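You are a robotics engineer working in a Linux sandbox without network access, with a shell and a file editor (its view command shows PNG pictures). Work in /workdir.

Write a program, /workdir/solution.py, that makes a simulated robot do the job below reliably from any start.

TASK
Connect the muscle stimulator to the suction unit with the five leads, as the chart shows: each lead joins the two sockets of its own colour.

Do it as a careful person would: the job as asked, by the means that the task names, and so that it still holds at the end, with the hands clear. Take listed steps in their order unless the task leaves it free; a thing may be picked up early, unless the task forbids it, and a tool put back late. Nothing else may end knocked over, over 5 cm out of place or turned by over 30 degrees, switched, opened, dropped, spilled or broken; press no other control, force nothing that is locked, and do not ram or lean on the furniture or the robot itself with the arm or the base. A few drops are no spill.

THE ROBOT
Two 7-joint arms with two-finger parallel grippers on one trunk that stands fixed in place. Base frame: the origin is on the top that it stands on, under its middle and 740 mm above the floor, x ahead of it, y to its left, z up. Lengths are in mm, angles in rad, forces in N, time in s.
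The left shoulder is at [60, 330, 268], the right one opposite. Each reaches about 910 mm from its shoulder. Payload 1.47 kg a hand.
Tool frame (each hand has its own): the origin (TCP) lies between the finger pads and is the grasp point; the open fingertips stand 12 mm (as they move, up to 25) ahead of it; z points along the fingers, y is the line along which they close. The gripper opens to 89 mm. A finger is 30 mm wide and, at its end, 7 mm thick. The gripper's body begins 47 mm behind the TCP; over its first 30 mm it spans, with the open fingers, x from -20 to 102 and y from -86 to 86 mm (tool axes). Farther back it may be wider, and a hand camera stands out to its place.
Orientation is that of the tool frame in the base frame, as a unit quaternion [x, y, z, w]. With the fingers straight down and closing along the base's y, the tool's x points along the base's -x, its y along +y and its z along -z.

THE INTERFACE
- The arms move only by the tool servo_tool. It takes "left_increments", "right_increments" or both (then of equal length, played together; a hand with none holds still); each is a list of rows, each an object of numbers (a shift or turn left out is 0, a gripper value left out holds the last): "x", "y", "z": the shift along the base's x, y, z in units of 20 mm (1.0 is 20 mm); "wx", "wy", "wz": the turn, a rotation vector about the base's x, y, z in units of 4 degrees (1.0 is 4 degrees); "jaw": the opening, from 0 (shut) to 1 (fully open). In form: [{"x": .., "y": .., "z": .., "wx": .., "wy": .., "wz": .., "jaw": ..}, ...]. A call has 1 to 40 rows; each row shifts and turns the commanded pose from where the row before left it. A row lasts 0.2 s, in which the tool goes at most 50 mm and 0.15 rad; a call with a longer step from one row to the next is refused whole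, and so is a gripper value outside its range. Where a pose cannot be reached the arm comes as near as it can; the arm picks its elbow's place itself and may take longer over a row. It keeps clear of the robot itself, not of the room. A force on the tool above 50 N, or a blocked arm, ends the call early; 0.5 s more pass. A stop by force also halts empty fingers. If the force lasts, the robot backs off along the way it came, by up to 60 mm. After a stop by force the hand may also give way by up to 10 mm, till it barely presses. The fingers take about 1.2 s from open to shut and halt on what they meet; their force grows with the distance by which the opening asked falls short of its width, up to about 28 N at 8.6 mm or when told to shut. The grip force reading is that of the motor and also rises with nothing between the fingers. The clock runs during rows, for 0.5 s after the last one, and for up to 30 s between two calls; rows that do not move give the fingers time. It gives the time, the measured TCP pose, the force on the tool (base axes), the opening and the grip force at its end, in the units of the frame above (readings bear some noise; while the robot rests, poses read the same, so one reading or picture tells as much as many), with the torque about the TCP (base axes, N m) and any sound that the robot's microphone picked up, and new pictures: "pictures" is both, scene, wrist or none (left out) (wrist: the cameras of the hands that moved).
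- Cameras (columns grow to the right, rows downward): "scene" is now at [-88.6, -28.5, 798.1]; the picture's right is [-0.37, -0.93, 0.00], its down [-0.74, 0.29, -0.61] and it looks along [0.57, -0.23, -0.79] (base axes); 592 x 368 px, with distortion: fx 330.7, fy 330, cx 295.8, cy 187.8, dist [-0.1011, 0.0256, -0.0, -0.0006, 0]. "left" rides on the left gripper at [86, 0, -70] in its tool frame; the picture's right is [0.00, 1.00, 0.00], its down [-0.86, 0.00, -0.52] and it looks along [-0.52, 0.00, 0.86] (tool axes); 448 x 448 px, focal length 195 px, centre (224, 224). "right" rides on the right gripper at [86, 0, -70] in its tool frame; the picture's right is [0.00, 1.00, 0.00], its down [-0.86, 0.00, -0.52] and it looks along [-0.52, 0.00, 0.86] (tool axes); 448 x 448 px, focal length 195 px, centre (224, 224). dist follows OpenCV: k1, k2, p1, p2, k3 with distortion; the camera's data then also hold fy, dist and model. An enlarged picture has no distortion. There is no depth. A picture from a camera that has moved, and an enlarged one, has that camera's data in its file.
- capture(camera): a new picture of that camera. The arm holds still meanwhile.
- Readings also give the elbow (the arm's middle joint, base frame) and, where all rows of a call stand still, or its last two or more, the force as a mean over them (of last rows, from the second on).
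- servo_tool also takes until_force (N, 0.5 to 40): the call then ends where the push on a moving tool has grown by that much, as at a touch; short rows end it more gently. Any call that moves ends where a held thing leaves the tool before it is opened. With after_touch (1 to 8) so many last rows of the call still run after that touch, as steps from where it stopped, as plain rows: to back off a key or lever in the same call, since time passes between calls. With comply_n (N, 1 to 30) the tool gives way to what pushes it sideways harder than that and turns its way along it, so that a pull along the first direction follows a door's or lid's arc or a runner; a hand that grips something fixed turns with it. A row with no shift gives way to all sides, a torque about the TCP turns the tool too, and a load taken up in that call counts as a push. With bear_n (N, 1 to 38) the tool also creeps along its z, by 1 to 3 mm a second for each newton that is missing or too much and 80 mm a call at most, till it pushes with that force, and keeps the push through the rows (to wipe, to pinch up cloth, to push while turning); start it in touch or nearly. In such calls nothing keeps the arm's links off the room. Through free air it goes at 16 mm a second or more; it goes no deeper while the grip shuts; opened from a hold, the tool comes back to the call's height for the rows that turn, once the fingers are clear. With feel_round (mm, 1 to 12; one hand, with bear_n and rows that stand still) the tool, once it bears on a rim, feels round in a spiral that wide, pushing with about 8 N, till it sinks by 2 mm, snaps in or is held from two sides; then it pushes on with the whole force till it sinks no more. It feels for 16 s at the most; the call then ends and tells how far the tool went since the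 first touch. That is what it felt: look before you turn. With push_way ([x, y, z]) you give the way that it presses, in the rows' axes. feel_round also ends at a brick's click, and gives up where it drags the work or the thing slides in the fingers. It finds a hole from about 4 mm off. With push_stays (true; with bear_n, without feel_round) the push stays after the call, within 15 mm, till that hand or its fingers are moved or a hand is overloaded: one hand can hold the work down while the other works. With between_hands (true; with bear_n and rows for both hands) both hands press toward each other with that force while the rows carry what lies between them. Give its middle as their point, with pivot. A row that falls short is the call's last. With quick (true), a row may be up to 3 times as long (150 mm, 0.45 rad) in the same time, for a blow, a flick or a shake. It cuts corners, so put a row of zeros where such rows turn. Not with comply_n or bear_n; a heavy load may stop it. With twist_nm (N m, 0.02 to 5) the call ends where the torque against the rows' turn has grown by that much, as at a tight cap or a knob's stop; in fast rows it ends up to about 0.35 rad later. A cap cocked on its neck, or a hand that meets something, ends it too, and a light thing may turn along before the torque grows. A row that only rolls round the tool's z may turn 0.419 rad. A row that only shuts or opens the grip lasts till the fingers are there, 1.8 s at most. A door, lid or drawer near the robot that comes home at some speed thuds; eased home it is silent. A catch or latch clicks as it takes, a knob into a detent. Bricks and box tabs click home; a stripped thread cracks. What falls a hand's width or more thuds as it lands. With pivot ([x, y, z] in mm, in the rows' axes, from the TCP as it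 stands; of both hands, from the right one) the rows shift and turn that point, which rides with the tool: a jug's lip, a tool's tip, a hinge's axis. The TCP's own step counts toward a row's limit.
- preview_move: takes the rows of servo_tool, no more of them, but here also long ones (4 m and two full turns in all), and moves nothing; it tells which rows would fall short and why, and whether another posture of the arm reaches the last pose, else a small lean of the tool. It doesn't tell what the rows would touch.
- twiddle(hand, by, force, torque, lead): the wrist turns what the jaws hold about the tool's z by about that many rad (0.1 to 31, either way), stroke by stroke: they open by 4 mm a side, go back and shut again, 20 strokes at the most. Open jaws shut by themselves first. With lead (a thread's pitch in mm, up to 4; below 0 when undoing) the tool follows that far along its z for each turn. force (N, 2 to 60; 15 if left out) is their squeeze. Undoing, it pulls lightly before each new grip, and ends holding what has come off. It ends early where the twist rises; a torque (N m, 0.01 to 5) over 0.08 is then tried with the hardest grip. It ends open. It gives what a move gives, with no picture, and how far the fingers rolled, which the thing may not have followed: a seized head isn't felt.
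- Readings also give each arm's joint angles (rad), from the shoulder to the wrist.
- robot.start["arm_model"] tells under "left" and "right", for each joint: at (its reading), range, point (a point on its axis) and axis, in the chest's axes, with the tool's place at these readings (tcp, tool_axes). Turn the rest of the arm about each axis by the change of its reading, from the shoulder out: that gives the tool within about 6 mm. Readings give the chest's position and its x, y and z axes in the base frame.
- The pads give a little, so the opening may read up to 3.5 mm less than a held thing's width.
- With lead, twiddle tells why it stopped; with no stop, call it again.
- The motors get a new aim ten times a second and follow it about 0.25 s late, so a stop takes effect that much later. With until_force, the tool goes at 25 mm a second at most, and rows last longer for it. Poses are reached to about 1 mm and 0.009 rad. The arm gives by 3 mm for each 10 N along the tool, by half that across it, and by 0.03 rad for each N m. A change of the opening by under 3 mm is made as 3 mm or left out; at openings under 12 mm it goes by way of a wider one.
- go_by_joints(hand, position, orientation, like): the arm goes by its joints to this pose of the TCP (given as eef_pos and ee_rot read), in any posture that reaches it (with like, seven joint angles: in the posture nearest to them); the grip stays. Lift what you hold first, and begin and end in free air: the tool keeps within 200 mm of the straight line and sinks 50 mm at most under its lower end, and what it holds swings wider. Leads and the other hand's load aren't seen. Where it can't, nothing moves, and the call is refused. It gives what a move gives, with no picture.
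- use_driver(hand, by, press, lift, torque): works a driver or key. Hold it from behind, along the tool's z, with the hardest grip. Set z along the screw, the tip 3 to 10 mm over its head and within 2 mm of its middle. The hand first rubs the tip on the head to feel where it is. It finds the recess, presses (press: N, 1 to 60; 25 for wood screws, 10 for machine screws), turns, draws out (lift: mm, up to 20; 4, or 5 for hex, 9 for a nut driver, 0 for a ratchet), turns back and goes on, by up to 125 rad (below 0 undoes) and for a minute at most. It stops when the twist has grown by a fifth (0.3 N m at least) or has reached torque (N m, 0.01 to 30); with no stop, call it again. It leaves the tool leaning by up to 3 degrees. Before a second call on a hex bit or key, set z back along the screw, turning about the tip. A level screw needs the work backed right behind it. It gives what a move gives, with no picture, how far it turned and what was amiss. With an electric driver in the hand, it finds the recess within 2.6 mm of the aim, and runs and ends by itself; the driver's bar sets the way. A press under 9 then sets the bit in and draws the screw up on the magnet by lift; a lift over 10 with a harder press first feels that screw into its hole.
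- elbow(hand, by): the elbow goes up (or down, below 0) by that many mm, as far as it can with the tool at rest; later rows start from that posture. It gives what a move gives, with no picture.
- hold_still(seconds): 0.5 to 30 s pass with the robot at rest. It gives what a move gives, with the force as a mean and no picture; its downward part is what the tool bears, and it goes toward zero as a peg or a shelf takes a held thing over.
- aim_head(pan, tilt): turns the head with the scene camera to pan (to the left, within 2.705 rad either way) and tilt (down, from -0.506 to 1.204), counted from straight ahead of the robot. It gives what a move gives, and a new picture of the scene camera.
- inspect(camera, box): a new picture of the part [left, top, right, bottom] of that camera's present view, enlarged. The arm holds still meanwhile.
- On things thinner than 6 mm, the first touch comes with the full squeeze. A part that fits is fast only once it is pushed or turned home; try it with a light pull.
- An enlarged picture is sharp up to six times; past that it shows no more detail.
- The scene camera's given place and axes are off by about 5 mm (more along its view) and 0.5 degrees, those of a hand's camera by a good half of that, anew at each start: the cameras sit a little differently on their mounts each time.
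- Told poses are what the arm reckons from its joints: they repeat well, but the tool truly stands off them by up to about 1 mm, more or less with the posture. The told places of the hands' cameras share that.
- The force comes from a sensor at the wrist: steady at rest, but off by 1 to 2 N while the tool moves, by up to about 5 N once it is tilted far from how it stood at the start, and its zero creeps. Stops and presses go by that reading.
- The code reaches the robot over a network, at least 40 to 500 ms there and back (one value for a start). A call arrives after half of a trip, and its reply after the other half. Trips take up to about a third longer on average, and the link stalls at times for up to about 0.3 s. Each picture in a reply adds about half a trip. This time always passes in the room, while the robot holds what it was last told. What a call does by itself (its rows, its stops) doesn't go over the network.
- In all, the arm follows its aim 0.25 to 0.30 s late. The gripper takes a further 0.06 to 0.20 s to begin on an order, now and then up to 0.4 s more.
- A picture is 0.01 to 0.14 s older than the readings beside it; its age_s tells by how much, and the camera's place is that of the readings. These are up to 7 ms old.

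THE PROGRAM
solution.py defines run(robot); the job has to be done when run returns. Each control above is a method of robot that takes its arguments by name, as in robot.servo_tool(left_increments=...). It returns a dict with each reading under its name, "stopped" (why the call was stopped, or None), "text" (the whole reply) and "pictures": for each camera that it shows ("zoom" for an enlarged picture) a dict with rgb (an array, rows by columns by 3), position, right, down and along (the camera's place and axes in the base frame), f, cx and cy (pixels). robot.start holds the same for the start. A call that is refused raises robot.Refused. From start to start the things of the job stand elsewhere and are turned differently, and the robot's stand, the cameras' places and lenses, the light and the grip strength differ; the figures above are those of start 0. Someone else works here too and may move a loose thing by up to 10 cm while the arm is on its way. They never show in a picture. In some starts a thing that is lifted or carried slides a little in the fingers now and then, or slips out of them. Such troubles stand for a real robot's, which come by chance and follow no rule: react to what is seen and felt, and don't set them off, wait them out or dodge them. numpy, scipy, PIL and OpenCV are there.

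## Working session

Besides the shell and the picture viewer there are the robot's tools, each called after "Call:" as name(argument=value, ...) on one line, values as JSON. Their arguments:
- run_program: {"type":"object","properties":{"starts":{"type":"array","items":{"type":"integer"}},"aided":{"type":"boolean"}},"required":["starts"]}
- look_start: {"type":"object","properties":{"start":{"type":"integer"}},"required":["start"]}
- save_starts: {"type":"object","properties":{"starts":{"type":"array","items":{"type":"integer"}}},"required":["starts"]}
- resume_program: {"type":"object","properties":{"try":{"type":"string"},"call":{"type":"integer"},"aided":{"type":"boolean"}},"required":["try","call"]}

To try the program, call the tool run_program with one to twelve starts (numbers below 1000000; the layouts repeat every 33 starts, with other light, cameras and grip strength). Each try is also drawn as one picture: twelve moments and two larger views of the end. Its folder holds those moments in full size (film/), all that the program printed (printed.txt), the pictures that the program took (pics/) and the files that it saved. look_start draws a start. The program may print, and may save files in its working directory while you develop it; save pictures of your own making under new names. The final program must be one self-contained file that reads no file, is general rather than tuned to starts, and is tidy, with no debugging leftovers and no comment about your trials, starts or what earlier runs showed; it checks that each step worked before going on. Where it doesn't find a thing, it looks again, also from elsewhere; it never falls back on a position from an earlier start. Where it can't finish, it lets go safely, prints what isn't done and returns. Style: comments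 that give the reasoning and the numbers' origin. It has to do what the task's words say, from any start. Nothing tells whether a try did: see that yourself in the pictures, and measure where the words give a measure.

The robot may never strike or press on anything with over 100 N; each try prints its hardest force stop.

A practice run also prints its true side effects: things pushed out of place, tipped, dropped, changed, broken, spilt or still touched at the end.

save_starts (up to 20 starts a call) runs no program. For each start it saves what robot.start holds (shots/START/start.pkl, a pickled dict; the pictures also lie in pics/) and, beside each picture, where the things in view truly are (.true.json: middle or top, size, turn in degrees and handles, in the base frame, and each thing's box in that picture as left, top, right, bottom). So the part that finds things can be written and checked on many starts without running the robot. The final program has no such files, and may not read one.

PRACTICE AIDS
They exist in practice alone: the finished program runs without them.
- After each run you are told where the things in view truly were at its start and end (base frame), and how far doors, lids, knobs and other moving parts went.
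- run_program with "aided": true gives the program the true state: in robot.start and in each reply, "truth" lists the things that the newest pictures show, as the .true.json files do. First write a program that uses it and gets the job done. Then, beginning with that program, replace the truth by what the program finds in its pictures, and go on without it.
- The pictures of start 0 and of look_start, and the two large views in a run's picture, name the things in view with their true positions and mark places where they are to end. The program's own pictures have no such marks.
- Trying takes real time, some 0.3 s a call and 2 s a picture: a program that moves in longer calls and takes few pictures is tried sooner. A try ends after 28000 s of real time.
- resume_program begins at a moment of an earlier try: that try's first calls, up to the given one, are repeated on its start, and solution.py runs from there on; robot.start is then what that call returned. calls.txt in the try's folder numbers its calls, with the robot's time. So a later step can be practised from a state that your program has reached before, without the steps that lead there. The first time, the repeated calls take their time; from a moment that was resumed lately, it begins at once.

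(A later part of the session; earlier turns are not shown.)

```bash
cd /workdir && wc -l src.py && sed -n 1,420p src.py
```

```text
917 src.py
"""Plugs the five leads into the muscle stimulator and the suction unit."""
from typing import NamedTuple

import cv2
import numpy as np
from scipy.ndimage import map_coordinates
from scipy.optimize import minimize
from scipy.spatial.transform import Rotation

UP = np.array([0.0, 0.0, 1.0])
DEG = np.pi / 180
COLOURS = ("red", "yellow", "green", "blue", "black")
BLACK = COLOURS.index("black")

BOARD_Z = 10.0
UNIT_WIDTH, UNIT_DEPTH, UNIT_TOP, KNOB_TOP = 240.0, 110.0, 95.0, 107.0
SOCKET_Z, SOCKET_PITCH, DISC_R, RING_R = 50.0, 44.1, 12.0, 3.9
BODY_R, BODY_HALF, PIN, BOOT = 7.0, 14.0, 9.0, 10.0

FINGERS_DOWN = np.diag([-1.0, 1.0, -1.0])
FINGER_TIP, FINGER_HALF, FINGER_THICK = 25.0, 15.5, 7.0
JAW_FULL, JAW_PLUG, JAW_CABLE = 89.0, 18.5, 12.5
CARRY_Z = 70.0
PITCHES = np.array([0, 10, 20, 30]) * DEG


class Trouble(Exception):
    """A step did not work out."""


def trace(*words):
    pass


def normed(v):
    return np.asarray(v, float) / np.linalg.norm(v)


def level(heading):
    return np.array([np.cos(heading), np.sin(heading), 0.0])


def wrap(heading):
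    return (heading + 40 * DEG) % (2 * np.pi) - 40 * DEG


def both_ways(limit, step):
    return [0.0] + [sign * a * DEG for a in range(step, limit + 1, step) for sign in (1, -1)]


def climb(score, start, steps):
    start, steps = np.asarray(start, float), np.asarray(steps, float)
    simplex = np.vstack([np.zeros(len(start)), np.eye(len(start))])
    best = minimize(lambda k: -score(start + k * steps), simplex[0], method="Nelder-Mead",
                    options=dict(initial_simplex=simplex, xatol=0.02, fatol=1e-4))
    return start + best.x * steps, -best.fun


# ---------------------------------------------------------------- arms

class Pose(NamedTuple):
    p: np.ndarray
    heading: float
    tilt: float = 0.0
    roll: float = 0.0

    @property
    def R(self):
        return Rotation.from_euler("ZXY", [self.heading, self.roll, -self.tilt]).as_matrix() @ FINGERS_DOWN

    def at(self, points):
        return self.p + np.asarray(points, float) @ self.R.T

    def moved(self, shift):
        return self._replace(p=self.p + shift)

    def backed(self, distance):
        return self.moved(-distance * self.R[:, 2])

    def placing(self, point, where):
        return self.moved(where - self.at(point))


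def between(start, goal):
    return np.r_[goal.p - start.p, Rotation.from_matrix(goal.R @ start.R.T).as_rotvec()]


def row(twist):
    return dict(zip(("x", "y", "z", "wx", "wy", "wz"), (twist / np.repeat([20, 4 * DEG], 3)).tolist()))


class Arm:
    def __init__(self, robot, side, shoulder, posture):
        self.robot, self.side, self.reply = robot, side, robot.start
        self.shoulder, self.posture = np.array(shoulder, float), posture
        self.snapped = False

    @property
    def pose(self):
        R = Rotation.from_quat(self.reply[self.side + "_ee_rot"]).as_matrix()
        heading, roll, pitch = Rotation.from_matrix(R @ FINGERS_DOWN).as_euler("ZXY")
        return Pose(np.array(self.reply[self.side + "_eef_pos"], float), wrap(heading), -pitch, roll)

    @property
    def force(self):
        return np.array(self.reply[self.side + "_contact_force"], float)

    @property
    def width(self):
        return self.reply[self.side + "_width"]

    def reaches(self, pose):
        out = (pose.p - self.shoulder) @ pose.R - [0, 0, 247]
        turn = np.clip(wrap(np.arctan2(-out[1], -out[0])), 9 * DEG, None)
        crank = -level(turn)
        wrist = out - 76 * crank
        distance = np.linalg.norm(wrist)
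        if not 172 < distance < 622:
            return False
        swing = np.arccos((351 ** 2 + distance ** 2 - 298 ** 2) / (2 * 351 * distance)) + 13 * DEG
        return np.arcsin(abs(np.cross(crank, wrist)[2]) / distance) < 0.75 * swing

    def within_reach(self, pose):
        leans = sorted(((t, r) for t in both_ways(35, 5) for r in both_ways(35, 5)), key=lambda a: np.hypot(*a))
        for tilt, roll in leans:
            leaning = pose._replace(tilt=pose.tilt + tilt, roll=pose.roll + roll)
            if self.reaches(leaning):
                return leaning
        raise Trouble("a place is out of reach")

    def play(self, rows, **options):
        for first in range(0, len(rows), 40):
            self.reply = self.robot.servo_tool(**{self.side + "_increments": rows[first:first + 40]}, **options)
            self.snapped |= "snap" in (self.reply.get("heard") or "")
            if self.reply.get("heard"):
                trace("heard", self.reply["heard"])
            if self.reply["stopped"]:
                trace("stopped", self.side, self.reply["stopped"][:300 if "passed" in self.reply["stopped"] else 20], self.force)
                return False
        return True

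    def move(self, *goals, step=35.0, jaw=None, **options):
        rows, at = [], self.pose
        for goal in goals:
            a, b = np.r_[at.p, at[1:]], np.r_[goal.p, wrap(goal.heading), goal[2:]]
            count = int(np.ceil(max(np.linalg.norm(b[:3] - a[:3]) / step, np.abs(b[3:] - a[3:]).sum() / 0.13, 1)))
            for k in np.linspace(a, b, count + 1)[1:]:
                to = Pose(k[:3], *k[3:])
                rows.append(row(between(at, to)))
                at = to
        if jaw is not None:
            rows[0]["jaw"] = jaw / JAW_FULL
        return self.play(rows + [{}], **options)

    def go(self, *goals, tolerance=6.0, **options):
        marks = [[0, 0, 20], [20, 0, 0]]
        for _ in range(3):
            if not self.move(*goals, **options):
                raise Trouble(f"the {self.side} arm was stopped on its way")
            goals = goals[-1:]
            off = np.linalg.norm(self.pose.at(marks) - goals[0].at(marks), axis=1).max()
            if off < tolerance:
                return
            if off > 3:
                trace("off", off, np.array(self.reply[self.side + "_joint angles"]))
        if off > 6:
            raise Trouble(f"the {self.side} arm does not get to its place")

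    def swing(self, pose):
        self.reply = self.robot.go_by_joints(hand=self.side, position=pose.p.tolist(), like=self.posture,
                                             orientation=Rotation.from_matrix(pose.R).as_quat().tolist())
        trace("swing", self.side, np.array(self.reply[self.side + "_joint angles"]))
        self.play([{}])

    def rise(self, height, jaw=None):
        self.move(self.pose.moved(max(height - self.pose.p[2], 0) * UP), jaw=jaw)

    def grip(self, opening):
        self.play([{"jaw": opening / JAW_FULL}, {}])


def gripper_points(opening):
    h = opening / 2
    lines = [((-8, h + 14, 18), (8, h + 14, 18))]
    for y in (h, h + FINGER_THICK):
        lines += [((-16, y, FINGER_TIP), (16, y, FINGER_TIP))] + [((x, y, FINGER_TIP), (x, y, -15)) for x in (-16, 16)]
    for x in (-8, 8):
        lines += [((x, h + 14, 18), (x, h + 14, -13)), ((x, h + 17, -15), (x, h + 52, -43)),
                  ((x, h + 52, -43), (x, 53, -75))]
    for x in (-21, 33):
        lines += [((x, 0, -47), (x, 53, -47)), ((x, 53, -47), (x, 45, -130))]
    lines += [((-56, 0, -82), (-56, 18, -82)), ((76, 20, -60), (112, 20, -64))]
    half = np.vstack([np.linspace(a, b, 9) for a, b in lines])
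    return np.vstack([half, half * [1, -1, 1]])


# ---------------------------------------------------------------- pictures

class View:
    def __init__(self, picture, shift):
        self.axes = np.array([picture["right"], picture["down"], picture["along"]])
        self.eye = np.array(picture["position"]) + shift @ self.axes
        self.f = picture["f"]
        self.centre = np.array([picture["cx"], picture["cy"]]) - 0.5
        r, g, b = np.moveaxis(cv2.GaussianBlur(picture["rgb"].astype(np.float32), (0, 0), 0.7), 2, 0)
        value = np.maximum(np.maximum(r, g), b)
        lead = np.array([(r - np.maximum(g, b)) / 0.62, (np.minimum(r, g) - b) / 0.56,
                         (g - np.maximum(r, b)) / 0.38, (b - np.maximum(r, g)) / 0.37]) / (value + 20)
        hues = np.clip(2 * lead - 0.5, 0, 1)
        dark = np.maximum(2 * np.log(0.75 * np.percentile(value, 80) / (value + 3)), 0)
        self.maps = np.concatenate([hues, [dark * (1 - hues.max(0))]])

    def project(self, points):
        q = (points - self.eye) @ self.axes.T
        return q[..., :2] / np.maximum(q[..., 2:], 1.0) * self.f + self.centre

    def cast(self, pixels, z):
        ray = (np.asarray(pixels, float) - self.centre) / self.f @ self.axes[:2] + self.axes[2]
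        return self.eye + ray * (z - self.eye[2]) / np.minimum(ray[..., 2:], -1e-3)

    def pixels_per_mm(self, points):
        return self.f / ((points - self.eye) @ self.axes[2])

    def sample(self, colour, points):
        px = self.project(points)
        layer = np.broadcast_to(colour, px.shape[:-1])
        return map_coordinates(self.maps, [layer, px[..., 1], px[..., 0]], order=1, cval=np.nan)

    def match(self, colour, outline, blur=1.0):
        points, outward = outline
        step = blur * np.array([0.5, 1.0, 2.0])[:, None, None] * outward
        inside, outside = self.sample(colour, np.array([points - step, points + step]))
        return np.nan_to_num(np.clip(inside - outside, -1, 1)).mean()

    def fit(self, colour, outline, guesses, steps, blurs=(2.5, 1.0)):
        best = max(guesses, key=lambda k: self.match(colour, outline(k), blurs[0]))
        for blur in blurs:
            best, score = climb(lambda k: self.match(colour, outline(k), blur), best, blur * np.array(steps))
        return best, score


def plug_outline(centre, axis, eye):
    along = (eye - centre) @ axis
    near = normed(eye - centre - along * axis)
    side = np.cross(axis, near)
    body = np.linspace(-12, 12, 9)[:, None]
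    boot = np.linspace(0.35, 0.95, 4)[:, None]
    arc = np.linspace(-1.1, 1.1, 9)[:, None]
    points, outward = [], []
    for sign in (-1, 1):
        rim = near if sign * along < BODY_HALF else -near
        points += [body * axis + sign * BODY_R * side,
                   -(BODY_HALF + BOOT * boot) * axis + sign * (4.5 - 1.5 * boot) * side,
                   sign * BODY_HALF * axis + BODY_R * (np.cos(arc) * rim + np.sin(arc) * side)]
        outward += [np.tile(sign * side, (len(body) + len(boot), 1)),
                    np.cos(arc) * sign * axis + np.sin(arc) * side]
    return centre + np.vstack(points), np.vstack(outward)


def finger_outline(pose, opening):
    edges = [((14.6, 3, 11.1), (14.6, 7, 11.1), (0.7, 0, 0.7)), ((15, 7.7, 8), (15, 7.7, -4), (0, 1, 0)),
             ((11, 0, 11), (-11, 0, 11), (0, -1, 0)), ((-15, 0.4, 7), (-15, 0.4, -8), (0, -1, 0))]
    points = np.vstack([np.linspace(a, b, 8) for a, b, _ in edges]) + [0, opening / 2, 0]
    outward = np.repeat([n for _, _, n in edges], 8, axis=0)
    return (pose.at(np.vstack([points, points * [1, -1, 1]])),
            np.vstack([outward, outward * [1, -1, 1]]) @ pose.R.T)


class Plug(NamedTuple):
    centre: np.ndarray
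    heading: float
    pitch: float = 0.0
    score: float = 0.0

    @property
    def axis(self):
        return np.cos(self.pitch) * level(self.heading) - np.sin(self.pitch) * UP

    def shifted(self, forward):
        return self._replace(centre=self.centre + forward * level(self.heading))

    def clearance(self, points):
        local = (points - self.centre) @ np.array([level(self.heading), level(self.heading + 90 * DEG), UP]).T
        radius = np.interp(local[:, 0], [-26, -24, -15.5, -15, 15, 15.5, 24, 26], [-9, 2.7, 4.5, 7, 7, 2.5, 2.5, -9])
        return (np.hypot(local[:, 1], local[:, 2].clip(0)) - radius).min()


def fit_plug(view, colour, centre, headings, pitches=(0,)):
    def fit(heading, pitch):
        def plug(k):
            return Plug(np.array([k[0], k[1], height]), wrap(k[2]), pitch)

        height = BOARD_Z + BODY_R * np.cos(pitch) + BODY_HALF * np.sin(pitch)
        x, y, _ = view.cast(view.project(centre), height)
        k, score = view.fit(colour, lambda k: plug_outline(plug(k).centre, plug(k).axis, view.eye), [(x, y, heading)], [1, 1, 0.05])
        return plug(k)._replace(score=score - 0.04 * (pitch > 0))

    return max((fit(heading, pitch) for heading in headings for pitch in pitches), key=lambda plug: plug.score)


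def find_plugs(view, colour, middle, reach, allowed):
    x, y = np.meshgrid(*2 * [np.arange(-reach, reach, 1.5)])
    grid = middle + np.dstack([x, y, 0 * x])
    plan = np.nan_to_num(view.sample(colour, grid)).astype(np.float32)
    plan = cv2.morphologyEx(plan, cv2.MORPH_OPEN, cv2.getStructuringElement(cv2.MORPH_ELLIPSE, (7, 7)))
    blobs = cv2.GaussianBlur(plan, (0, 0), 3) - cv2.GaussianBlur(plan, (0, 0), 8)
    plugs = []
    for spot in grid[(blobs > 0.12) & (blobs >= cv2.dilate(blobs, np.ones((11, 11))))]:
        if not allowed(spot):
            continue
        guesses = [(spot + s * level(a), a) for a in np.arange(0, 360, 15) * DEG for s in (-5, 0, 5)]
        scores = [view.match(colour, plug_outline(c, level(a), view.eye), 2.0) for c, a in guesses]
        if max(scores) > 0.25:
            centre, heading = guesses[np.argmax(scores)]
            plug = fit_plug(view, colour, centre, (heading, heading + np.pi))
            if 0.3 < plug.score < 0.75:
                plug = fit_plug(view, colour, plug.centre, (plug.heading, plug.heading + np.pi), PITCHES)
            plugs.append(plug)
    plugs.sort(key=lambda plug: -plug.score)
    return [plug for i, plug in enumerate(plugs) if plug.score > 0.48
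            and all(np.linalg.norm(plug.centre - better.centre) > 20 for better in plugs[:i])]


def follow_cable(view, colour, plug):
    piece, pieces = plug.shifted(-BODY_HALF - BOOT), []
    for sunk in np.linspace(0.6, 5, 8):
        def shows(turned):
            side = level(turned.heading + 90 * DEG)
            points = np.array([turned.shifted(-s).centre for s in (4, 8, 12)]) - sunk * UP
            return view.match(colour, (np.vstack([points + 2 * side, points - 2 * side]), np.repeat([side, -side], 3, axis=0)))

        piece = max((piece._replace(heading=piece.heading + turn) for turn in both_ways(30, 2)), key=shows)
        if shows(piece) < 0.35:
            break
        piece = piece.shifted(-8)
        pieces.append(piece)
    return pieces


class Unit:
    def __init__(self, place, colours):
        self.place, self.colours = np.array(place, float), list(colours)
        self.occupied, self.snapped = set(), set()

    @property
    def middle(self):
        return np.array([self.place[0], self.place[1], SOCKET_Z])

    @property
    def along(self):
        return level(self.place[2])

    @property
    def heading(self):
        return self.place[2] + 90 * DEG

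    @property
    def inward(self):
        return level(self.heading)

    def at(self, right, depth, z):
        return self.middle + right * self.along + depth * self.inward + (z - SOCKET_Z) * UP

    def offset(self, colour):
        return (self.colours.index(colour) - 2) * SOCKET_PITCH

    def socket(self, colour):
        return self.at(self.offset(colour), 0, SOCKET_Z)

    def circle(self, angles):
        return np.outer(np.sin(angles), self.along) + np.outer(np.cos(angles), UP)

    def fit(self, view):
        def outline(place):
            trial = Unit(place, self.colours)
            radial = trial.circle(np.arange(0, 360, 15) * DEG)
            return np.vstack([trial.socket(c) + DISC_R * radial for c in self.colours]), np.tile(radial, (5, 1))
        place, score = view.fit(np.repeat(self.colours, 24), outline, [self.place], [1, 1, 0.01])
        return place, score

    def socket_in(self, view, colour):
        ring, top = self.circle(np.arange(0, 360, 15) * DEG), self.circle(np.arange(-36, 37, 6) * DEG)
        points, outward = np.vstack([RING_R * ring, DISC_R * top]), np.vstack([-0.5 * ring, top])

        def outline(k):
            return self.at(self.offset(colour) + k[0], k[1], SOCKET_Z) + points, outward

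        k, score = view.fit(colour, outline, np.mgrid[-6:6:0.5, -6:6:0.5].reshape(2, -1).T, [0.3, 0.3], [1.0])
        trace("socket", k, score)
        return self.at(self.offset(colour) + k[0], k[1], SOCKET_Z), score

    def clearance(self, points):
        local = np.c_[(points - self.middle) @ np.array([self.along, self.inward]).T, points[:, 2]]
        half = UNIT_WIDTH / 2
        boxes = [((-half, 0, 0), (half, UNIT_DEPTH, UNIT_TOP)), ((-half, 44, 0), (half, 76, KNOB_TOP))]
        boxes += [((self.offset(c) - BODY_R, -2 * BODY_HALF - BOOT, SOCKET_Z - BODY_R),
                   (self.offset(c) + BODY_R, 0, SOCKET_Z + BODY_R)) for c in self.occupied]
        return min(np.maximum(low - local, local - high).max(1).min() for low, high in np.array(boxes))

    def shows_plug(self, view, colour):
        points = np.array([self.at(self.offset(colour) + side, -out, SOCKET_Z) for side in (-4, -2, 0, 2, 4) for out in range(9, 15)])
        share = np.mean(view.sample(colour, points) > 0.6)
        self.shown.append(share)
        return share > 0.6

    def is_home(self, colour):
        return colour in self.snapped & self.occupied


def find_units(view):
    blobs = []
    for colour in range(BLACK):
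        mask = cv2.morphologyEx((view.maps[colour] > 0.4).astype(np.uint8), cv2.MORPH_CLOSE, np.ones((3, 3)))
        _, _, stats, middles = cv2.connectedComponentsWithStats(mask)
        spots = view.cast(middles[1:], SOCKET_Z)
        sizes = stats[1:, 2:4].max(1) / view.pixels_per_mm(spots) / (2 * DISC_R)
        blobs += [(colour, spot) for spot in spots[(sizes > 0.4) & (sizes < 1.6)]]
    found = []
    for first, a in blobs:
        for second, b in blobs:
```

```bash
cd /workdir && cat mk.sh mkexp.sh dev/debug_tail.py dev/exp_head.py dev/brief.sh; ls runs | tail -30; df -h /workdir | tail -1; nproc
```

```text
#!/bin/sh
cd /workdir && cat src.py dev/debug_tail.py > solution.py && python3 -c "import solution"
#!/bin/sh
cd /workdir && cat src.py dev/exp_head.py "$1" dev/debug_tail.py > solution.py && python3 -c "import solution"


np.set_printoptions(precision=2, suppress=True, linewidth=200)
_log = []


def trace(*words):
    _log.append(" ".join("%.2f" % w if isinstance(w, (float, np.floating)) else str(w) for w in words)
                .replace("np.float64", "").replace("array", ""))


_run = run
_print = print


def print(*words):
    trace("PRINT", *words)
    _print(*words)


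def run(robot):
    import traceback
    count = [0]

    class Counting:
        def __getattr__(self, name):
            thing = getattr(robot, name)
            if not callable(thing) or name == 'Refused':
                return thing

            def call(**k):
                count[0] += 1
                r = thing(**k)
                if r.get("t", 0) > 1000:
                    raise RuntimeError("practice time cap")
                if name == "inspect":
                    trace("   pic", count[0])
                return r
            return call
    try:
        _run(Counting())
    except Exception:
        trace(traceback.format_exc())
        _print(traceback.format_exc()[-600:])
    open("log.txt", "w").write("\n".join(_log) + "\n")


def restore(robot, shift, places, holding=None):
    robot.start["pictures"] = robot.capture(camera="right")["pictures"]
    job = Job(robot)
    job.shift = np.array(shift, float)
    job.units = [Unit(places[0], [0, 1, 3, 2, 4]), Unit(places[1], [1, 0, 2, 3, 4])]
    job.holding = None if holding is None else job.units[holding]
    return job


def line_up(job, unit, colour, grip):
    socket = unit.socket(colour)
    view = job.look_at(socket - 18 * unit.inward, 130)
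    seen, score = job.regard(view, colour, grip)
    socket, score = unit.socket_in(view, colour)
    grip = grip._replace(centre=grip.centre + [0, seen.centre[1], 0])
    seat = job.seat_pose(unit, socket, grip)
    job.right.go(seat.moved(-(PIN + 3) * unit.inward), tolerance=1.0)
    return seat, socket


def state(job, unit, seat, label=""):
    A = np.array([unit.along, unit.inward, UP])
    r = job.right.reply
    lp = np.array(r["left_eef_pos"]) - job.left.pose.p
    trace(label, "pos", (A @ (job.right.pose.p - seat.p)).round(1), "rot", np.degrees(np.subtract(job.right.pose[1:], seat[1:])).round(1),
          "F", (A @ job.right.force).round(1), "L", (A @ r["left_contact_force"]).round(0), (A @ lp).round(1), r.get("heard") or "")


def grip_for(tilt, lead):
    plug = Plug(np.zeros(3), 0.0)
    pose = straddle(plug, tilt, 0, lead, JAW_PLUG).moved(1.0 * UP)
    return Grip((plug.centre - pose.p) @ pose.R, tilt)


def push_test(job, unit, seat, socket):
    job.right.press(seat.moved(3 * unit.inward), 38)
    state(job, unit, seat, "after")
    job.look_at(socket - 18 * unit.inward, 130)
    if not job.right.snapped:
        behind = job.pose_at_socket(unit, socket, 2 * BODY_HALF + PIN)
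        job.right.grip(JAW_PLUG)
        job.look_at(socket - 18 * unit.inward, 130)
        job.right.go(job.right.pose.moved(-25 * unit.inward), behind, step=10, tolerance=1.5)
        job.look_at(socket - 18 * unit.inward, 130)
        job.right.grip(6)
        job.look_at(socket - 18 * unit.inward, 130)
        trace("behind", job.right.width)
        job.right.press(behind.moved((PIN + 8) * unit.inward), 42)
        state(job, unit, behind, "after")
        job.look_at(socket - 18 * unit.inward, 130)
#!/bin/sh
grep -v -e '  pic' -e '^depths' -e '^panel' -e 'force on the tool changed' -e 'as much as' -e 'the force on the too' runs/$1/log.txt | sed -e 's/Plug(centre=//g; s/heading=//g; s/score=//g; s/\(\.[0-9][0-9]\)[0-9]*/\1/g; s/  */ /g' | cut -c1-${2:-150}
021_start14
021_start16
021_start19
021_start29
021_start6
021_start9
022_start100
022_start101
022_start102
022_start103
022_start104
022_start105
022_start106
022_start16
023_start29
024_start29
025_start19
026_start19
027_start200
027_start201
027_start202
027_start203
027_start204
027_start206
027_start209
027_start212
027_start217
027_start226
027_start227
027_start230
/dev/vda        252G  2.0G   80G   3% /
2
```

```bash
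cd /workdir && sed -n 420,917p src.py
```

```text
        for second, b in blobs:
            if first == second or abs(np.linalg.norm(b - a) - SOCKET_PITCH) > 6 or np.cross(b - a, a - view.eye)[2] < 0:
                continue
            along = normed(b - a)
            for slot in range(4):
                middle = (a + b) / 2 + (1.5 - slot) * SOCKET_PITCH * along
                unit = Unit([middle[0], middle[1], np.arctan2(along[1], along[0])], range(5))
                spots = np.array([unit.socket(i) + 8 * unit.circle(np.arange(0, 360, 45) * DEG) for i in range(5)])
                shares = np.array([np.nan_to_num(view.sample(c, spots)).clip(0, 1).mean(1) for c in range(5)])
                unit.colours = shares.argmax(0).tolist()
                if len(set(unit.colours)) == 5 and shares.max(0).min() > 0.15:
                    unit.place, score = unit.fit(view)
                    found.append((score, unit))
    units = []
    for score, unit in sorted(found, key=lambda item: -item[0]):
        if score > 0.25 and all(np.linalg.norm(unit.middle - other.middle) > 100 for other in units):
            units.append(unit)
    return units


# ---------------------------------------------------------------- the job

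class Grip(NamedTuple):
    centre: np.ndarray
    tilt: float


def straddle(plug, tilt, roll, lead, opening):
    pose = Pose(np.zeros(3), wrap(plug.heading), tilt, roll)
    axis, across = level(plug.heading), pose.R[:, 1]
    half = opening / 2 + FINGER_THICK
    corners = pose.at([(x, y, FINGER_TIP) for x in (-FINGER_HALF, FINGER_HALF) for y in (-half, half)])
    offset = np.linalg.solve([axis, across, UP],
                             [BODY_HALF - lead - (corners @ axis).max(), 0, -BODY_R - corners[:, 2].min()])
    return pose.moved(plug.centre + offset)


def bite(pose, plug):
    axis = (plug.centre + np.outer(np.arange(-BODY_HALF, BODY_HALF, 0.5), level(plug.heading)) - pose.p) @ pose.R
    return 0.5 * np.sum((abs(axis[:, 0]) < FINGER_HALF) & (axis[:, 2] < FINGER_TIP))


def leans(tilts, rolls, weight):
    return sorted(((tilt * DEG, roll) for tilt in tilts for roll in rolls), key=lambda lean: lean[0] + weight * abs(lean[1]))


class Job:
    def __init__(self, robot):
        self.robot = robot
        self.right = Arm(robot, "right", (60, -330, 268), [-0.4, -0.05, 0.0, 1.6, 0.25, 1.7, 1.1])
        self.left = Arm(robot, "left", (60, 330, 268), [-0.1, -0.3, 0.0, 1.5, 0.0, 1.8, -2.3])
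        self.first_pose, self.first_view = self.right.pose, View(robot.start["pictures"]["right"], np.zeros(3))
        self.shift = np.zeros(3)
        self.units = []
        self.holding = False
        self.failed_grasps = []

    # ---- looking

    def look(self, box):
        return View(self.robot.inspect(camera="right", box=box)["pictures"]["zoom"], self.shift)

    def look_at(self, point, size):
        pose = self.right.pose
        middle = self.first_view.project(self.first_pose.at((point - pose.p) @ pose.R))
        corner = np.clip(np.round(middle - size / 2), 0, 448 - size).astype(int)
        return self.look(np.r_[corner, corner + size].tolist())

    def calibrate(self, unit):
        for distance in (200, 230, 170):
            self.right.go(self.right.within_reach(Pose(unit.at(0, -distance, 200), unit.heading)), jaw=JAW_FULL)
            view = self.look([99, 198, 349, 448])
            points, outward = finger_outline(self.right.pose, self.right.width)
            guesses = np.mgrid[-8:9:2, -8:9:2, -14:15:2].reshape(3, -1).T
            shift, score = view.fit(BLACK, lambda k: (points - k @ view.axes, outward), guesses, [0.6, 0.6, 0.6], (2, 1))
            trace("calibrate", shift, score)
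            if score > 0.85:
                self.shift = shift
                return
        raise Trouble("the fingers are not seen well enough to line up the camera")

    def overview(self, unit, sideways):
        pose = self.right.within_reach(Pose(unit.at(sideways, -60, 210), unit.heading, 5 * DEG))
        self.right.rise(200, jaw=JAW_PLUG)
        self.right.swing(pose)
        return self.look_at(unit.at(sideways, -105, BOARD_Z), 300)

    def survey(self):
        found = []
        self.right.rise(300)
        for x, y, heading in ((470, -450, 95), (600, -500, 110), (400, -560, 75), (470, -250, 90)):
            self.right.swing(self.right.within_reach(Pose(np.array([x, y, 400.0]), heading * DEG, 15 * DEG)))
            for rough in find_units(self.look([74, 0, 374, 300])):
                trace("rough", rough.place, rough.colours)
                if any(np.linalg.norm(rough.middle - unit.middle) < 100 for unit in found):
                    continue
                if not self.shift.any():
                    self.calibrate(rough)
                view = self.overview(rough, 0)
                for unit in find_units(view):
                    trace("unit", unit.place, unit.colours, unit.fit(view)[1])
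                    if unit.fit(view)[1] > 0.55 and all(np.linalg.norm(unit.middle - u.middle) > 100 for u in found):
                        found.append(unit)
            if len(found) == 2:
                return sorted(found, key=lambda unit: unit.middle @ found[0].along)
            self.right.rise(300)
        raise Trouble("the two socket panels were not found")

    def side_of(self, unit):
        return -1 if unit is self.units[0] else 1

    def read_panel(self, unit):
        for attempt in range(3):
            view = self.overview(unit, 30 * self.side_of(unit))
            place, score = unit.fit(view)
            trace("panel", place - unit.place, score)
            if score > 0.45:
                unit.place = place
                unit.shown = []
                unit.occupied = {colour for colour in unit.colours if unit.shows_plug(view, colour)}
                trace("depths", *("%.2f" % k for k in unit.shown))
                return view
            same = [other for other in find_units(view) if other.colours == unit.colours]
            unit.place = (same[0] if same and attempt == 0 else self.survey()[self.units.index(unit)]).place
        raise Trouble("a socket panel can't be made out")

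    def lies_free(self, spot, view):
        ray = spot - view.eye
        if ray @ view.axes[1] > 0.09 * (ray @ view.axes[2]):
            return False
        sight = spot + np.linspace(0, 1, 30)[:, None] * ray * (KNOB_TOP - spot[2]) / ray[2]
        return all(unit.clearance(sight) > 1 for unit in self.units)

    def plugs_in(self, view, colour, middle, reach):
        middle = np.r_[middle[:2], BOARD_Z + BODY_R]
        return find_plugs(view, colour, middle, reach, lambda spot: self.lies_free(spot, view))

    def search(self, view, unit, colour):
        side = self.side_of(unit)
        for sideways in (None, 130, -100, -290):
            if sideways is not None:
                view = self.overview(unit, sideways * side)
            plugs = self.plugs_in(view, colour, view.eye, 300)
            if plugs:
                return max(plugs, key=lambda plug: side * (plug.centre @ unit.along)), view
        raise Trouble(f"no loose {COLOURS[colour]} plug is seen")

    def free_spot(self, view, plug, colour):
        unit = min(self.units, key=lambda unit: unit.clearance(plug.centre[None]))
        a, b = (k.ravel() for k in np.meshgrid(np.arange(-28, 19, 2.0), np.arange(-32, 33, 2.0)))
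        patch = np.outer(a, level(plug.heading)) + np.outer(b, level(plug.heading + 90 * DEG))
        weights = np.interp(abs(b), [18, 33], [1, 0])

        def cost(spot):
            taken = sum(np.nan_to_num(view.sample(c, spot + patch), nan=1) > 0.5 for c in range(5) if c != colour)
            shift = spot - plug.centre
            return (np.average(taken, weights=weights) + 1e-4 * np.linalg.norm(shift) + 2e-3 * abs(shift @ unit.along)
                    + (np.linalg.norm(shift) < 20))

        return min((unit.at(self.side_of(unit) * out, -distance, plug.centre[2])
                    for out in range(50, 106, 7) for distance in range(70, 150, 4)), key=cost)

    # ---- planning

    def fits(self, *poses, margin=2.0, opening=JAW_PLUG):
        hand = gripper_points(opening)
        return all(self.right.reaches(pose) for pose in poses) and all(
            unit.clearance(pose.at(hand)) > margin for pose in poses for unit in self.units)

    def can_grasp(self, pose, opening, others):
        hand = pose.at(gripper_points(opening))
        return (all(np.linalg.norm(pose.at([0, 0, FINGER_TIP]) - tip) > 6 for tip in self.failed_grasps)
                and all(other.clearance(hand) > 0.3 for other in others)
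                and self.fits(pose, pose.moved(20 * UP), pose.backed(70), margin=1.2, opening=opening))

    def seat_pose(self, unit, socket, grip):
        for roll in both_ways(35, 5):
            pose = Pose(np.zeros(3), unit.heading, grip.tilt, roll).placing(grip.centre, socket - BODY_HALF * unit.inward)
            if self.fits(pose, pose.moved(-35 * unit.inward), pose.backed(45), margin=0.0):
                return pose
        return None

    def square_grasp(self, plug, unit, colour, others):
        for tilt, roll in leans(range(0, 36, 5), both_ways(10, 2), 2):
            for lead in (4, 11) if tilt < 12 * DEG else (3,):
                pose = straddle(plug, tilt, roll, lead, JAW_PLUG)
                grip = Grip((plug.centre - pose.p) @ pose.R, tilt)
                if (bite(pose, plug) > 9 and self.can_grasp(pose, JAW_PLUG, others) and self.fits(pose.moved(53 * UP))
                        and self.seat_pose(unit, unit.socket(colour), grip)):
                    return pose
        return None

    def loose_grasp(self, plug, cable, others):
        body = [plug.shifted(forward) for forward in (0, 10, -10)]
        places = [(place, JAW_PLUG, others, 0, 10) for place in body]
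        places += [(piece, JAW_CABLE, others + [plug], 15, 8) for piece in cable[1:]]
        places += [(place, JAW_PLUG, others, 0, 26) for place in body]
        for place, opening, obstacles, least_tilt, most_roll in places:
            for tilt, roll in leans(range(least_tilt, 36, 5), both_ways(most_roll, 2), 6):
                pose = straddle(place, tilt, roll, -8, opening)
                if self.can_grasp(pose, opening, obstacles):
                    return pose, opening
        return None, None

    def route(self, grip, unit, colour):
        start, seat = self.right.pose, self.seat_pose(unit, unit.socket(colour), grip)
        if seat is None:
            raise Trouble(f"the {COLOURS[colour]} socket is out of reach")
        centre = start.at(grip.centre)
        right, depth = (centre - unit.middle) @ unit.along, (centre - unit.middle) @ unit.inward
        goal = (seat.at(grip.centre) - unit.middle) @ unit.along

        def upright(right, depth):
            pose = Pose(np.zeros(3), unit.heading, grip.tilt).placing(grip.centre, unit.at(right, depth, CARRY_Z))
            return self.right.within_reach(pose)

        return [start.moved((CARRY_Z - centre[2]) * UP), upright(right + np.clip(goal - right, -40, 40), min(depth, -85)),
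                upright(goal, -90), seat.moved(-35 * unit.inward).backed(-30 * grip.tilt)]

    # ---- the left hand

    def hold(self, unit, colour):
        poses = (Pose(np.zeros(3), unit.place[2], tilt * DEG, -20 * DEG)
                 .placing((0, 0, FINGER_TIP), unit.at(unit.offset(colour) - short, 90, UNIT_TOP))
                 for short in range(0, 90, 10) for tilt in range(0, 25, 2))
        pose = next((pose for pose in poses if self.left.reaches(pose)), None)
        if pose is None:
            raise Trouble("the left hand can't reach the unit")
        trace("hold", pose.p, np.degrees(pose[1:]))
        self.holding = True
        self.left.go(pose.backed(220), pose.backed(20), jaw=0)
        self.left.move(pose.backed(-6), step=2.5, until_force=5)
        if abs(self.left.pose.p[2] - pose.p[2]) > 4.5 or not self.left.reply["stopped"]:
            raise Trouble("the left hand does not meet the unit's top")
        self.left.play([{}] * 8, bear_n=32, push_way=[0, 0, -1], push_stays=True)
        trace("held", self.left.force, self.left.pose.p - pose.p, np.array(self.left.reply["left_joint angles"]))

    def let_go(self):
        if self.holding:
            self.holding = False
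            self.left.move(self.left.pose.backed(220))

    # ---- the right hand

    def has_plug(self):
        return 10.5 < self.right.width < 17

    def look_closely(self, plug, unit, colour):
        pose = self.square_grasp(plug, unit, colour, []) or self.loose_grasp(plug, [], [])[0]
        above = pose.backed(70) if pose else self.right.within_reach(Pose(plug.centre + 125 * UP, plug.heading))
        travel = [self.right.within_reach(above.moved((140 - above.p[2]) * UP))] if self.right.pose.p[2] > 150 else []
        self.right.go(*travel, above, jaw=JAW_PLUG)
        view = self.look_at(plug.shifted(-15).centre, 190)
        near = self.plugs_in(view, colour, plug.centre, 40)
        trace("plug", plug.centre[:2], np.degrees(plug.heading), plug.score, "near", [(p.centre[:2], np.degrees(p.heading).round(), p.score) for p in near])
        if not near:
            raise Trouble(f"the {COLOURS[colour]} plug is no longer there")
        others = [other for c in range(5) if c != colour for other in self.plugs_in(view, c, near[0].centre, 50)]
        trace("others", [((o.centre - near[0].centre) @ np.array([level(near[0].heading), level(near[0].heading + 90 * DEG)]).T).round() for o in others])
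        return near[0], follow_cable(view, colour, near[0]), others

    def pinch(self, pose, opening, square):
        trace("grasp", np.degrees(pose[1:]), opening, square)
        self.failed_grasps.append(pose.at([0, 0, FINGER_TIP]))
        self.right.go(pose.moved(19 * UP), tolerance=1.2, jaw=opening)
        self.right.move(pose.moved((0.8 if square else -2) * UP), step=2.5, until_force=6)
        height = self.right.pose.p[2] - pose.p[2]
        trace("down", self.right.pose.p - pose.p, self.right.force)
        if height > (4.5 if pose.tilt < 12 * DEG else 3):
            raise Trouble("the fingers met something on the way down")
        if not square:
            self.right.move(self.right.pose.moved(-3 * abs(pose.roll) * UP), jaw=0)
        self.right.grip(0)
        trace("shut", self.right.width, self.right.reply["right_grip_force"], self.right.force)
        if not (self.has_plug() if opening == JAW_PLUG else 1 < self.right.width < 10):
            raise Trouble("the fingers did not shut on the lead")
        self.failed_grasps.clear()

    def lift(self, pose):
        if not self.right.move(pose, step=15):
            self.right.go(pose, step=5, until_force=15)

    def shift_aside(self, view, plug, colour, cable, others):
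        pose, opening = self.loose_grasp(plug, cable, others)
        if pose is None:
            self.failed_grasps.clear()
            raise Trouble(f"the {COLOURS[colour]} plug lies where the fingers can't get at it")
        shift = self.free_spot(view, plug, colour) - plug.centre
        trace("aside", shift)
        self.pinch(pose, opening, square=False)
        lifted = self.right.pose.moved(26 * UP)
        self.lift(lifted)
        self.right.move(self.right.within_reach(lifted.moved(shift)), step=8, until_force=6)
        self.right.move(self.right.pose.moved(-24 * UP), step=5, until_force=6)
        moved = (self.right.pose.p - lifted.p) * [1, 1, 0]
        self.release()
        return plug._replace(centre=plug.centre + moved)

    def release(self):
        self.right.grip(JAW_PLUG + 2)
        self.right.move(self.right.pose.backed(50))
        self.let_go()

    def make_way(self, view, unit, colour):
        plug, view = self.search(view, unit, colour)
        for _ in range(3):
            plug, cable, others = self.look_closely(plug, unit, colour)
            pose = self.square_grasp(plug, unit, colour, others)
            if pose:
                return plug, pose
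            plug = self.shift_aside(view, plug, colour, cable, others)
        raise Trouble(f"the {COLOURS[colour]} plug can't be taken squarely")

    def regard(self, view, colour, grip):
        pose = self.right.pose

        def outline(k):
            return plug_outline(pose.at(k[:3]), pose.R @ [-np.cos(k[3]), 0, np.sin(k[3])], view.eye)

        start = np.r_[grip.centre, grip.tilt]
        ray = normed(pose.at(grip.centre) - view.eye) @ pose.R
        k = start
        for blur in (2.5, 1.0):
            k, score = climb(lambda k: view.match(colour, outline(k), blur) - 0.01 * ((k - start)[:3] @ ray) ** 2,
                             k, blur * np.array([1, 0.3, 1, 0.05]))
        trace("in hand", k[:3] - start[:3], np.degrees(k[3] - start[3]), score)
        return Grip(k[:3], k[3]), score

    def push(self, seat):
        arm = self.right
        start, zero = arm.pose, arm.force
        way = np.r_[level(seat.heading), 0, 0, 0]
        ordered, drift = np.zeros(6), np.zeros(6)
        for _ in range(25):
            error, load = between(arm.pose, seat), np.r_[arm.force - zero, 0, 0, 0]
            force, depth = -load @ way, PIN - error @ way
            trace("   press", force, depth, *(k[:3] @ np.array([level(seat.heading - 90 * DEG), UP]).T for k in (error, load)), ordered @ way)
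            if arm.snapped or depth > PIN + 3 or force > (36 if depth > 2 else 16):
                break
            give = (ordered - between(start, arm.pose)) @ way / force + 0.15 if force > 3 else 0.6
            error += 0.2 * load
            error -= (error @ way) * way
            drift += 0.4 * error
            order = error + drift + np.clip(5 * give, 1, 5) * way
            if not arm.play([row(order), {}]):
                return depth
            ordered += order
        arm.play(3 * [row((between(start, arm.pose) - ordered) / 3)] + [{}])
        trace("push", arm.snapped, depth, force, arm.force - zero)
        return depth

    def feel_for_hole(self, unit, seat):
        self.right.go(seat.moved(-(PIN + 2) * unit.inward))
        self.right.play([{}] * 2, bear_n=9, feel_round=5, push_way=unit.inward.tolist())
        off = self.right.pose.p - seat.p
        trace("felt", off @ np.array([unit.along, unit.inward, UP]).T, self.right.reply["text"][:200])
        return seat.moved(off - (off @ unit.inward) * unit.inward)

    def insert(self, grip, unit, colour):
        socket = unit.socket(colour)
        self.hold(unit, colour)
        view = self.look_at(socket - 18 * unit.inward, 130)
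        seen, score = self.regard(view, colour, grip)
        if not self.has_plug() or score < 0.3 or np.linalg.norm(seen.centre - grip.centre) > 2.5 or abs(seen.tilt - grip.tilt) > 12 * DEG:
            raise Trouble(f"the {COLOURS[colour]} plug has slipped in the fingers")
        socket, score = unit.socket_in(view, colour)
        grip = grip._replace(centre=grip.centre + [0, seen.centre[1], 0])
        seat = self.seat_pose(unit, socket, grip)
        if score < 0.4 or seat is None:
            raise Trouble(f"the {COLOURS[colour]} socket is not where it was")
        trace("seat", np.degrees(seat[1:]))
        self.right.go(seat.moved(-(PIN + 3) * unit.inward), tolerance=1.0)
        if self.push(seat) < 2 and self.push(self.feel_for_hole(unit, seat)) < 2:
            raise Trouble(f"the {COLOURS[colour]} plug's pin missed the hole")
        return socket

    def pose_at_socket(self, unit, socket, behind):
        for tilt in np.arange(0, 36, 5) * DEG:
            centre = np.array([-FINGER_HALF, 0, 15]) + (behind - BODY_HALF) * np.array([-np.cos(tilt), 0, np.sin(tilt)])
            pose = self.seat_pose(unit, socket, Grip(centre, tilt))
            if pose:
                return pose
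        raise Trouble("a plug can't be reached in its socket")

    def press_home(self, unit, socket):
        seat = self.pose_at_socket(unit, socket, 2 * BODY_HALF)
        self.right.grip(JAW_PLUG)
        self.right.go(self.right.pose.moved(-25 * unit.inward), seat.moved(-PIN * unit.inward), step=10, tolerance=1.5)
        self.right.grip(6)
        self.look_at(socket - 18 * unit.inward, 130)
        trace("behind", self.right.width, np.degrees(seat[1:]))
        for lift in (0, 3, -3):
            if not self.right.snapped:
                self.push(seat.moved(lift * UP))

    def retake(self, unit, colour):
        self.hold(unit, colour)
        pose = self.pose_at_socket(unit, unit.socket(colour), 10)
        self.right.go(pose.moved(60 * UP), pose.moved(30 * UP), jaw=34)
        self.right.go(pose, step=4, until_force=8)
        self.right.grip(0)
        return unit.socket(colour)

    def connect(self, view, unit, colour):
        plug, pose = self.make_way(view, unit, colour)
        self.pinch(pose, JAW_PLUG, square=True)
        taken = self.right.pose
        grip = Grip((plug.centre - taken.p) @ taken.R * [1, 0, 1], taken.tilt)
        route = []
        try:
            route = self.route(grip, unit, colour)
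            self.lift(route[0])
            self.right.go(*route[1:], step=25)
            return self.insert(grip, unit, colour)
        except Trouble:
            if self.has_plug() and route:
                reached = np.argmin([np.linalg.norm(self.right.pose.p - waypoint.p) for waypoint in route])
                self.right.move(*route[reached::-1], step=25)
                self.right.move(taken, step=4, until_force=4)
            raise

    # ---- the whole

    def plug_in(self, unit, colour):
        view = self.read_panel(unit)
        if unit.is_home(colour):
            return
        self.right.snapped = False
        socket = self.retake(unit, colour) if colour in unit.occupied else self.connect(view, unit, colour)
        unit.snapped.discard(colour)
        if not self.right.snapped:
            self.press_home(unit, socket)
        if not self.right.snapped:
            raise Trouble(f"the {COLOURS[colour]} plug did not snap home")
        unit.snapped.add(colour)
        self.release()

    def lay_out(self, unit, colour):
        self.make_way(self.read_panel(unit), unit, colour)

    def plan(self):
        near, far = self.units
        view = self.read_panel(near)
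        lanes = {colour: min(((near.middle - plug.centre) @ near.inward for plug in self.plugs_in(view, colour, view.eye, 300)),
                             default=0) for colour in near.colours}
        trace("lanes", lanes)
        ends = [(far, far.colours[-1]), (near, near.colours[0])]
        steps = []
        for colour in sorted(lanes, key=lanes.get, reverse=True):
            if lanes[colour] < 50:
                steps.append((self.lay_out, far, colour))
            steps += [(self.plug_in, unit, colour) for unit in self.units if (unit, colour) not in ends]
        return steps + [(self.plug_in, unit, colour) for unit, colour in ends]

    def attempt(self, step, unit, colour):
        self.failed_grasps.clear()
        for _ in range(4):
            trace("==", step.__name__, self.units.index(unit), COLOURS[colour], self.right.reply["t"])
            try:
                return step(unit, colour)
            except (Trouble, self.robot.Refused) as trouble:
                print(f"Trouble: {trouble}.")
                self.release()
                self.right.rise(140)

    def wire(self):
        self.left.rise(400)
        self.left.swing(Pose(np.array([400.0, 300, 400]), 45 * DEG))
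        self.units = self.survey()
        steps = self.plan()
        for _ in range(3):
            for step in steps:
                self.attempt(*step)
            for unit in self.units[::-1]:
                self.read_panel(unit)
            steps = [(step, unit, colour) for step, unit, colour in steps if step == self.plug_in and not unit.is_home(colour)]
            if not steps:
                return

    def finish(self):
        self.let_go()
        self.right.rise(200)


def run(robot):
    job = Job(robot)
    try:
        job.wire()
    except (Trouble, robot.Refused) as trouble:
        print(f"Stopping: {trouble}.")
    job.finish()
    names = ("muscle stimulator", "suction unit")
    missing = [f"{COLOURS[colour]} at the {name}" for name, unit in zip(names, job.units)
               for colour in unit.colours if not unit.is_home(colour)]
    if missing or not job.units:
        print("Not plugged in:", ", ".join(missing) or "all five leads")
    else:
        print("All ten plugs are home.")
```

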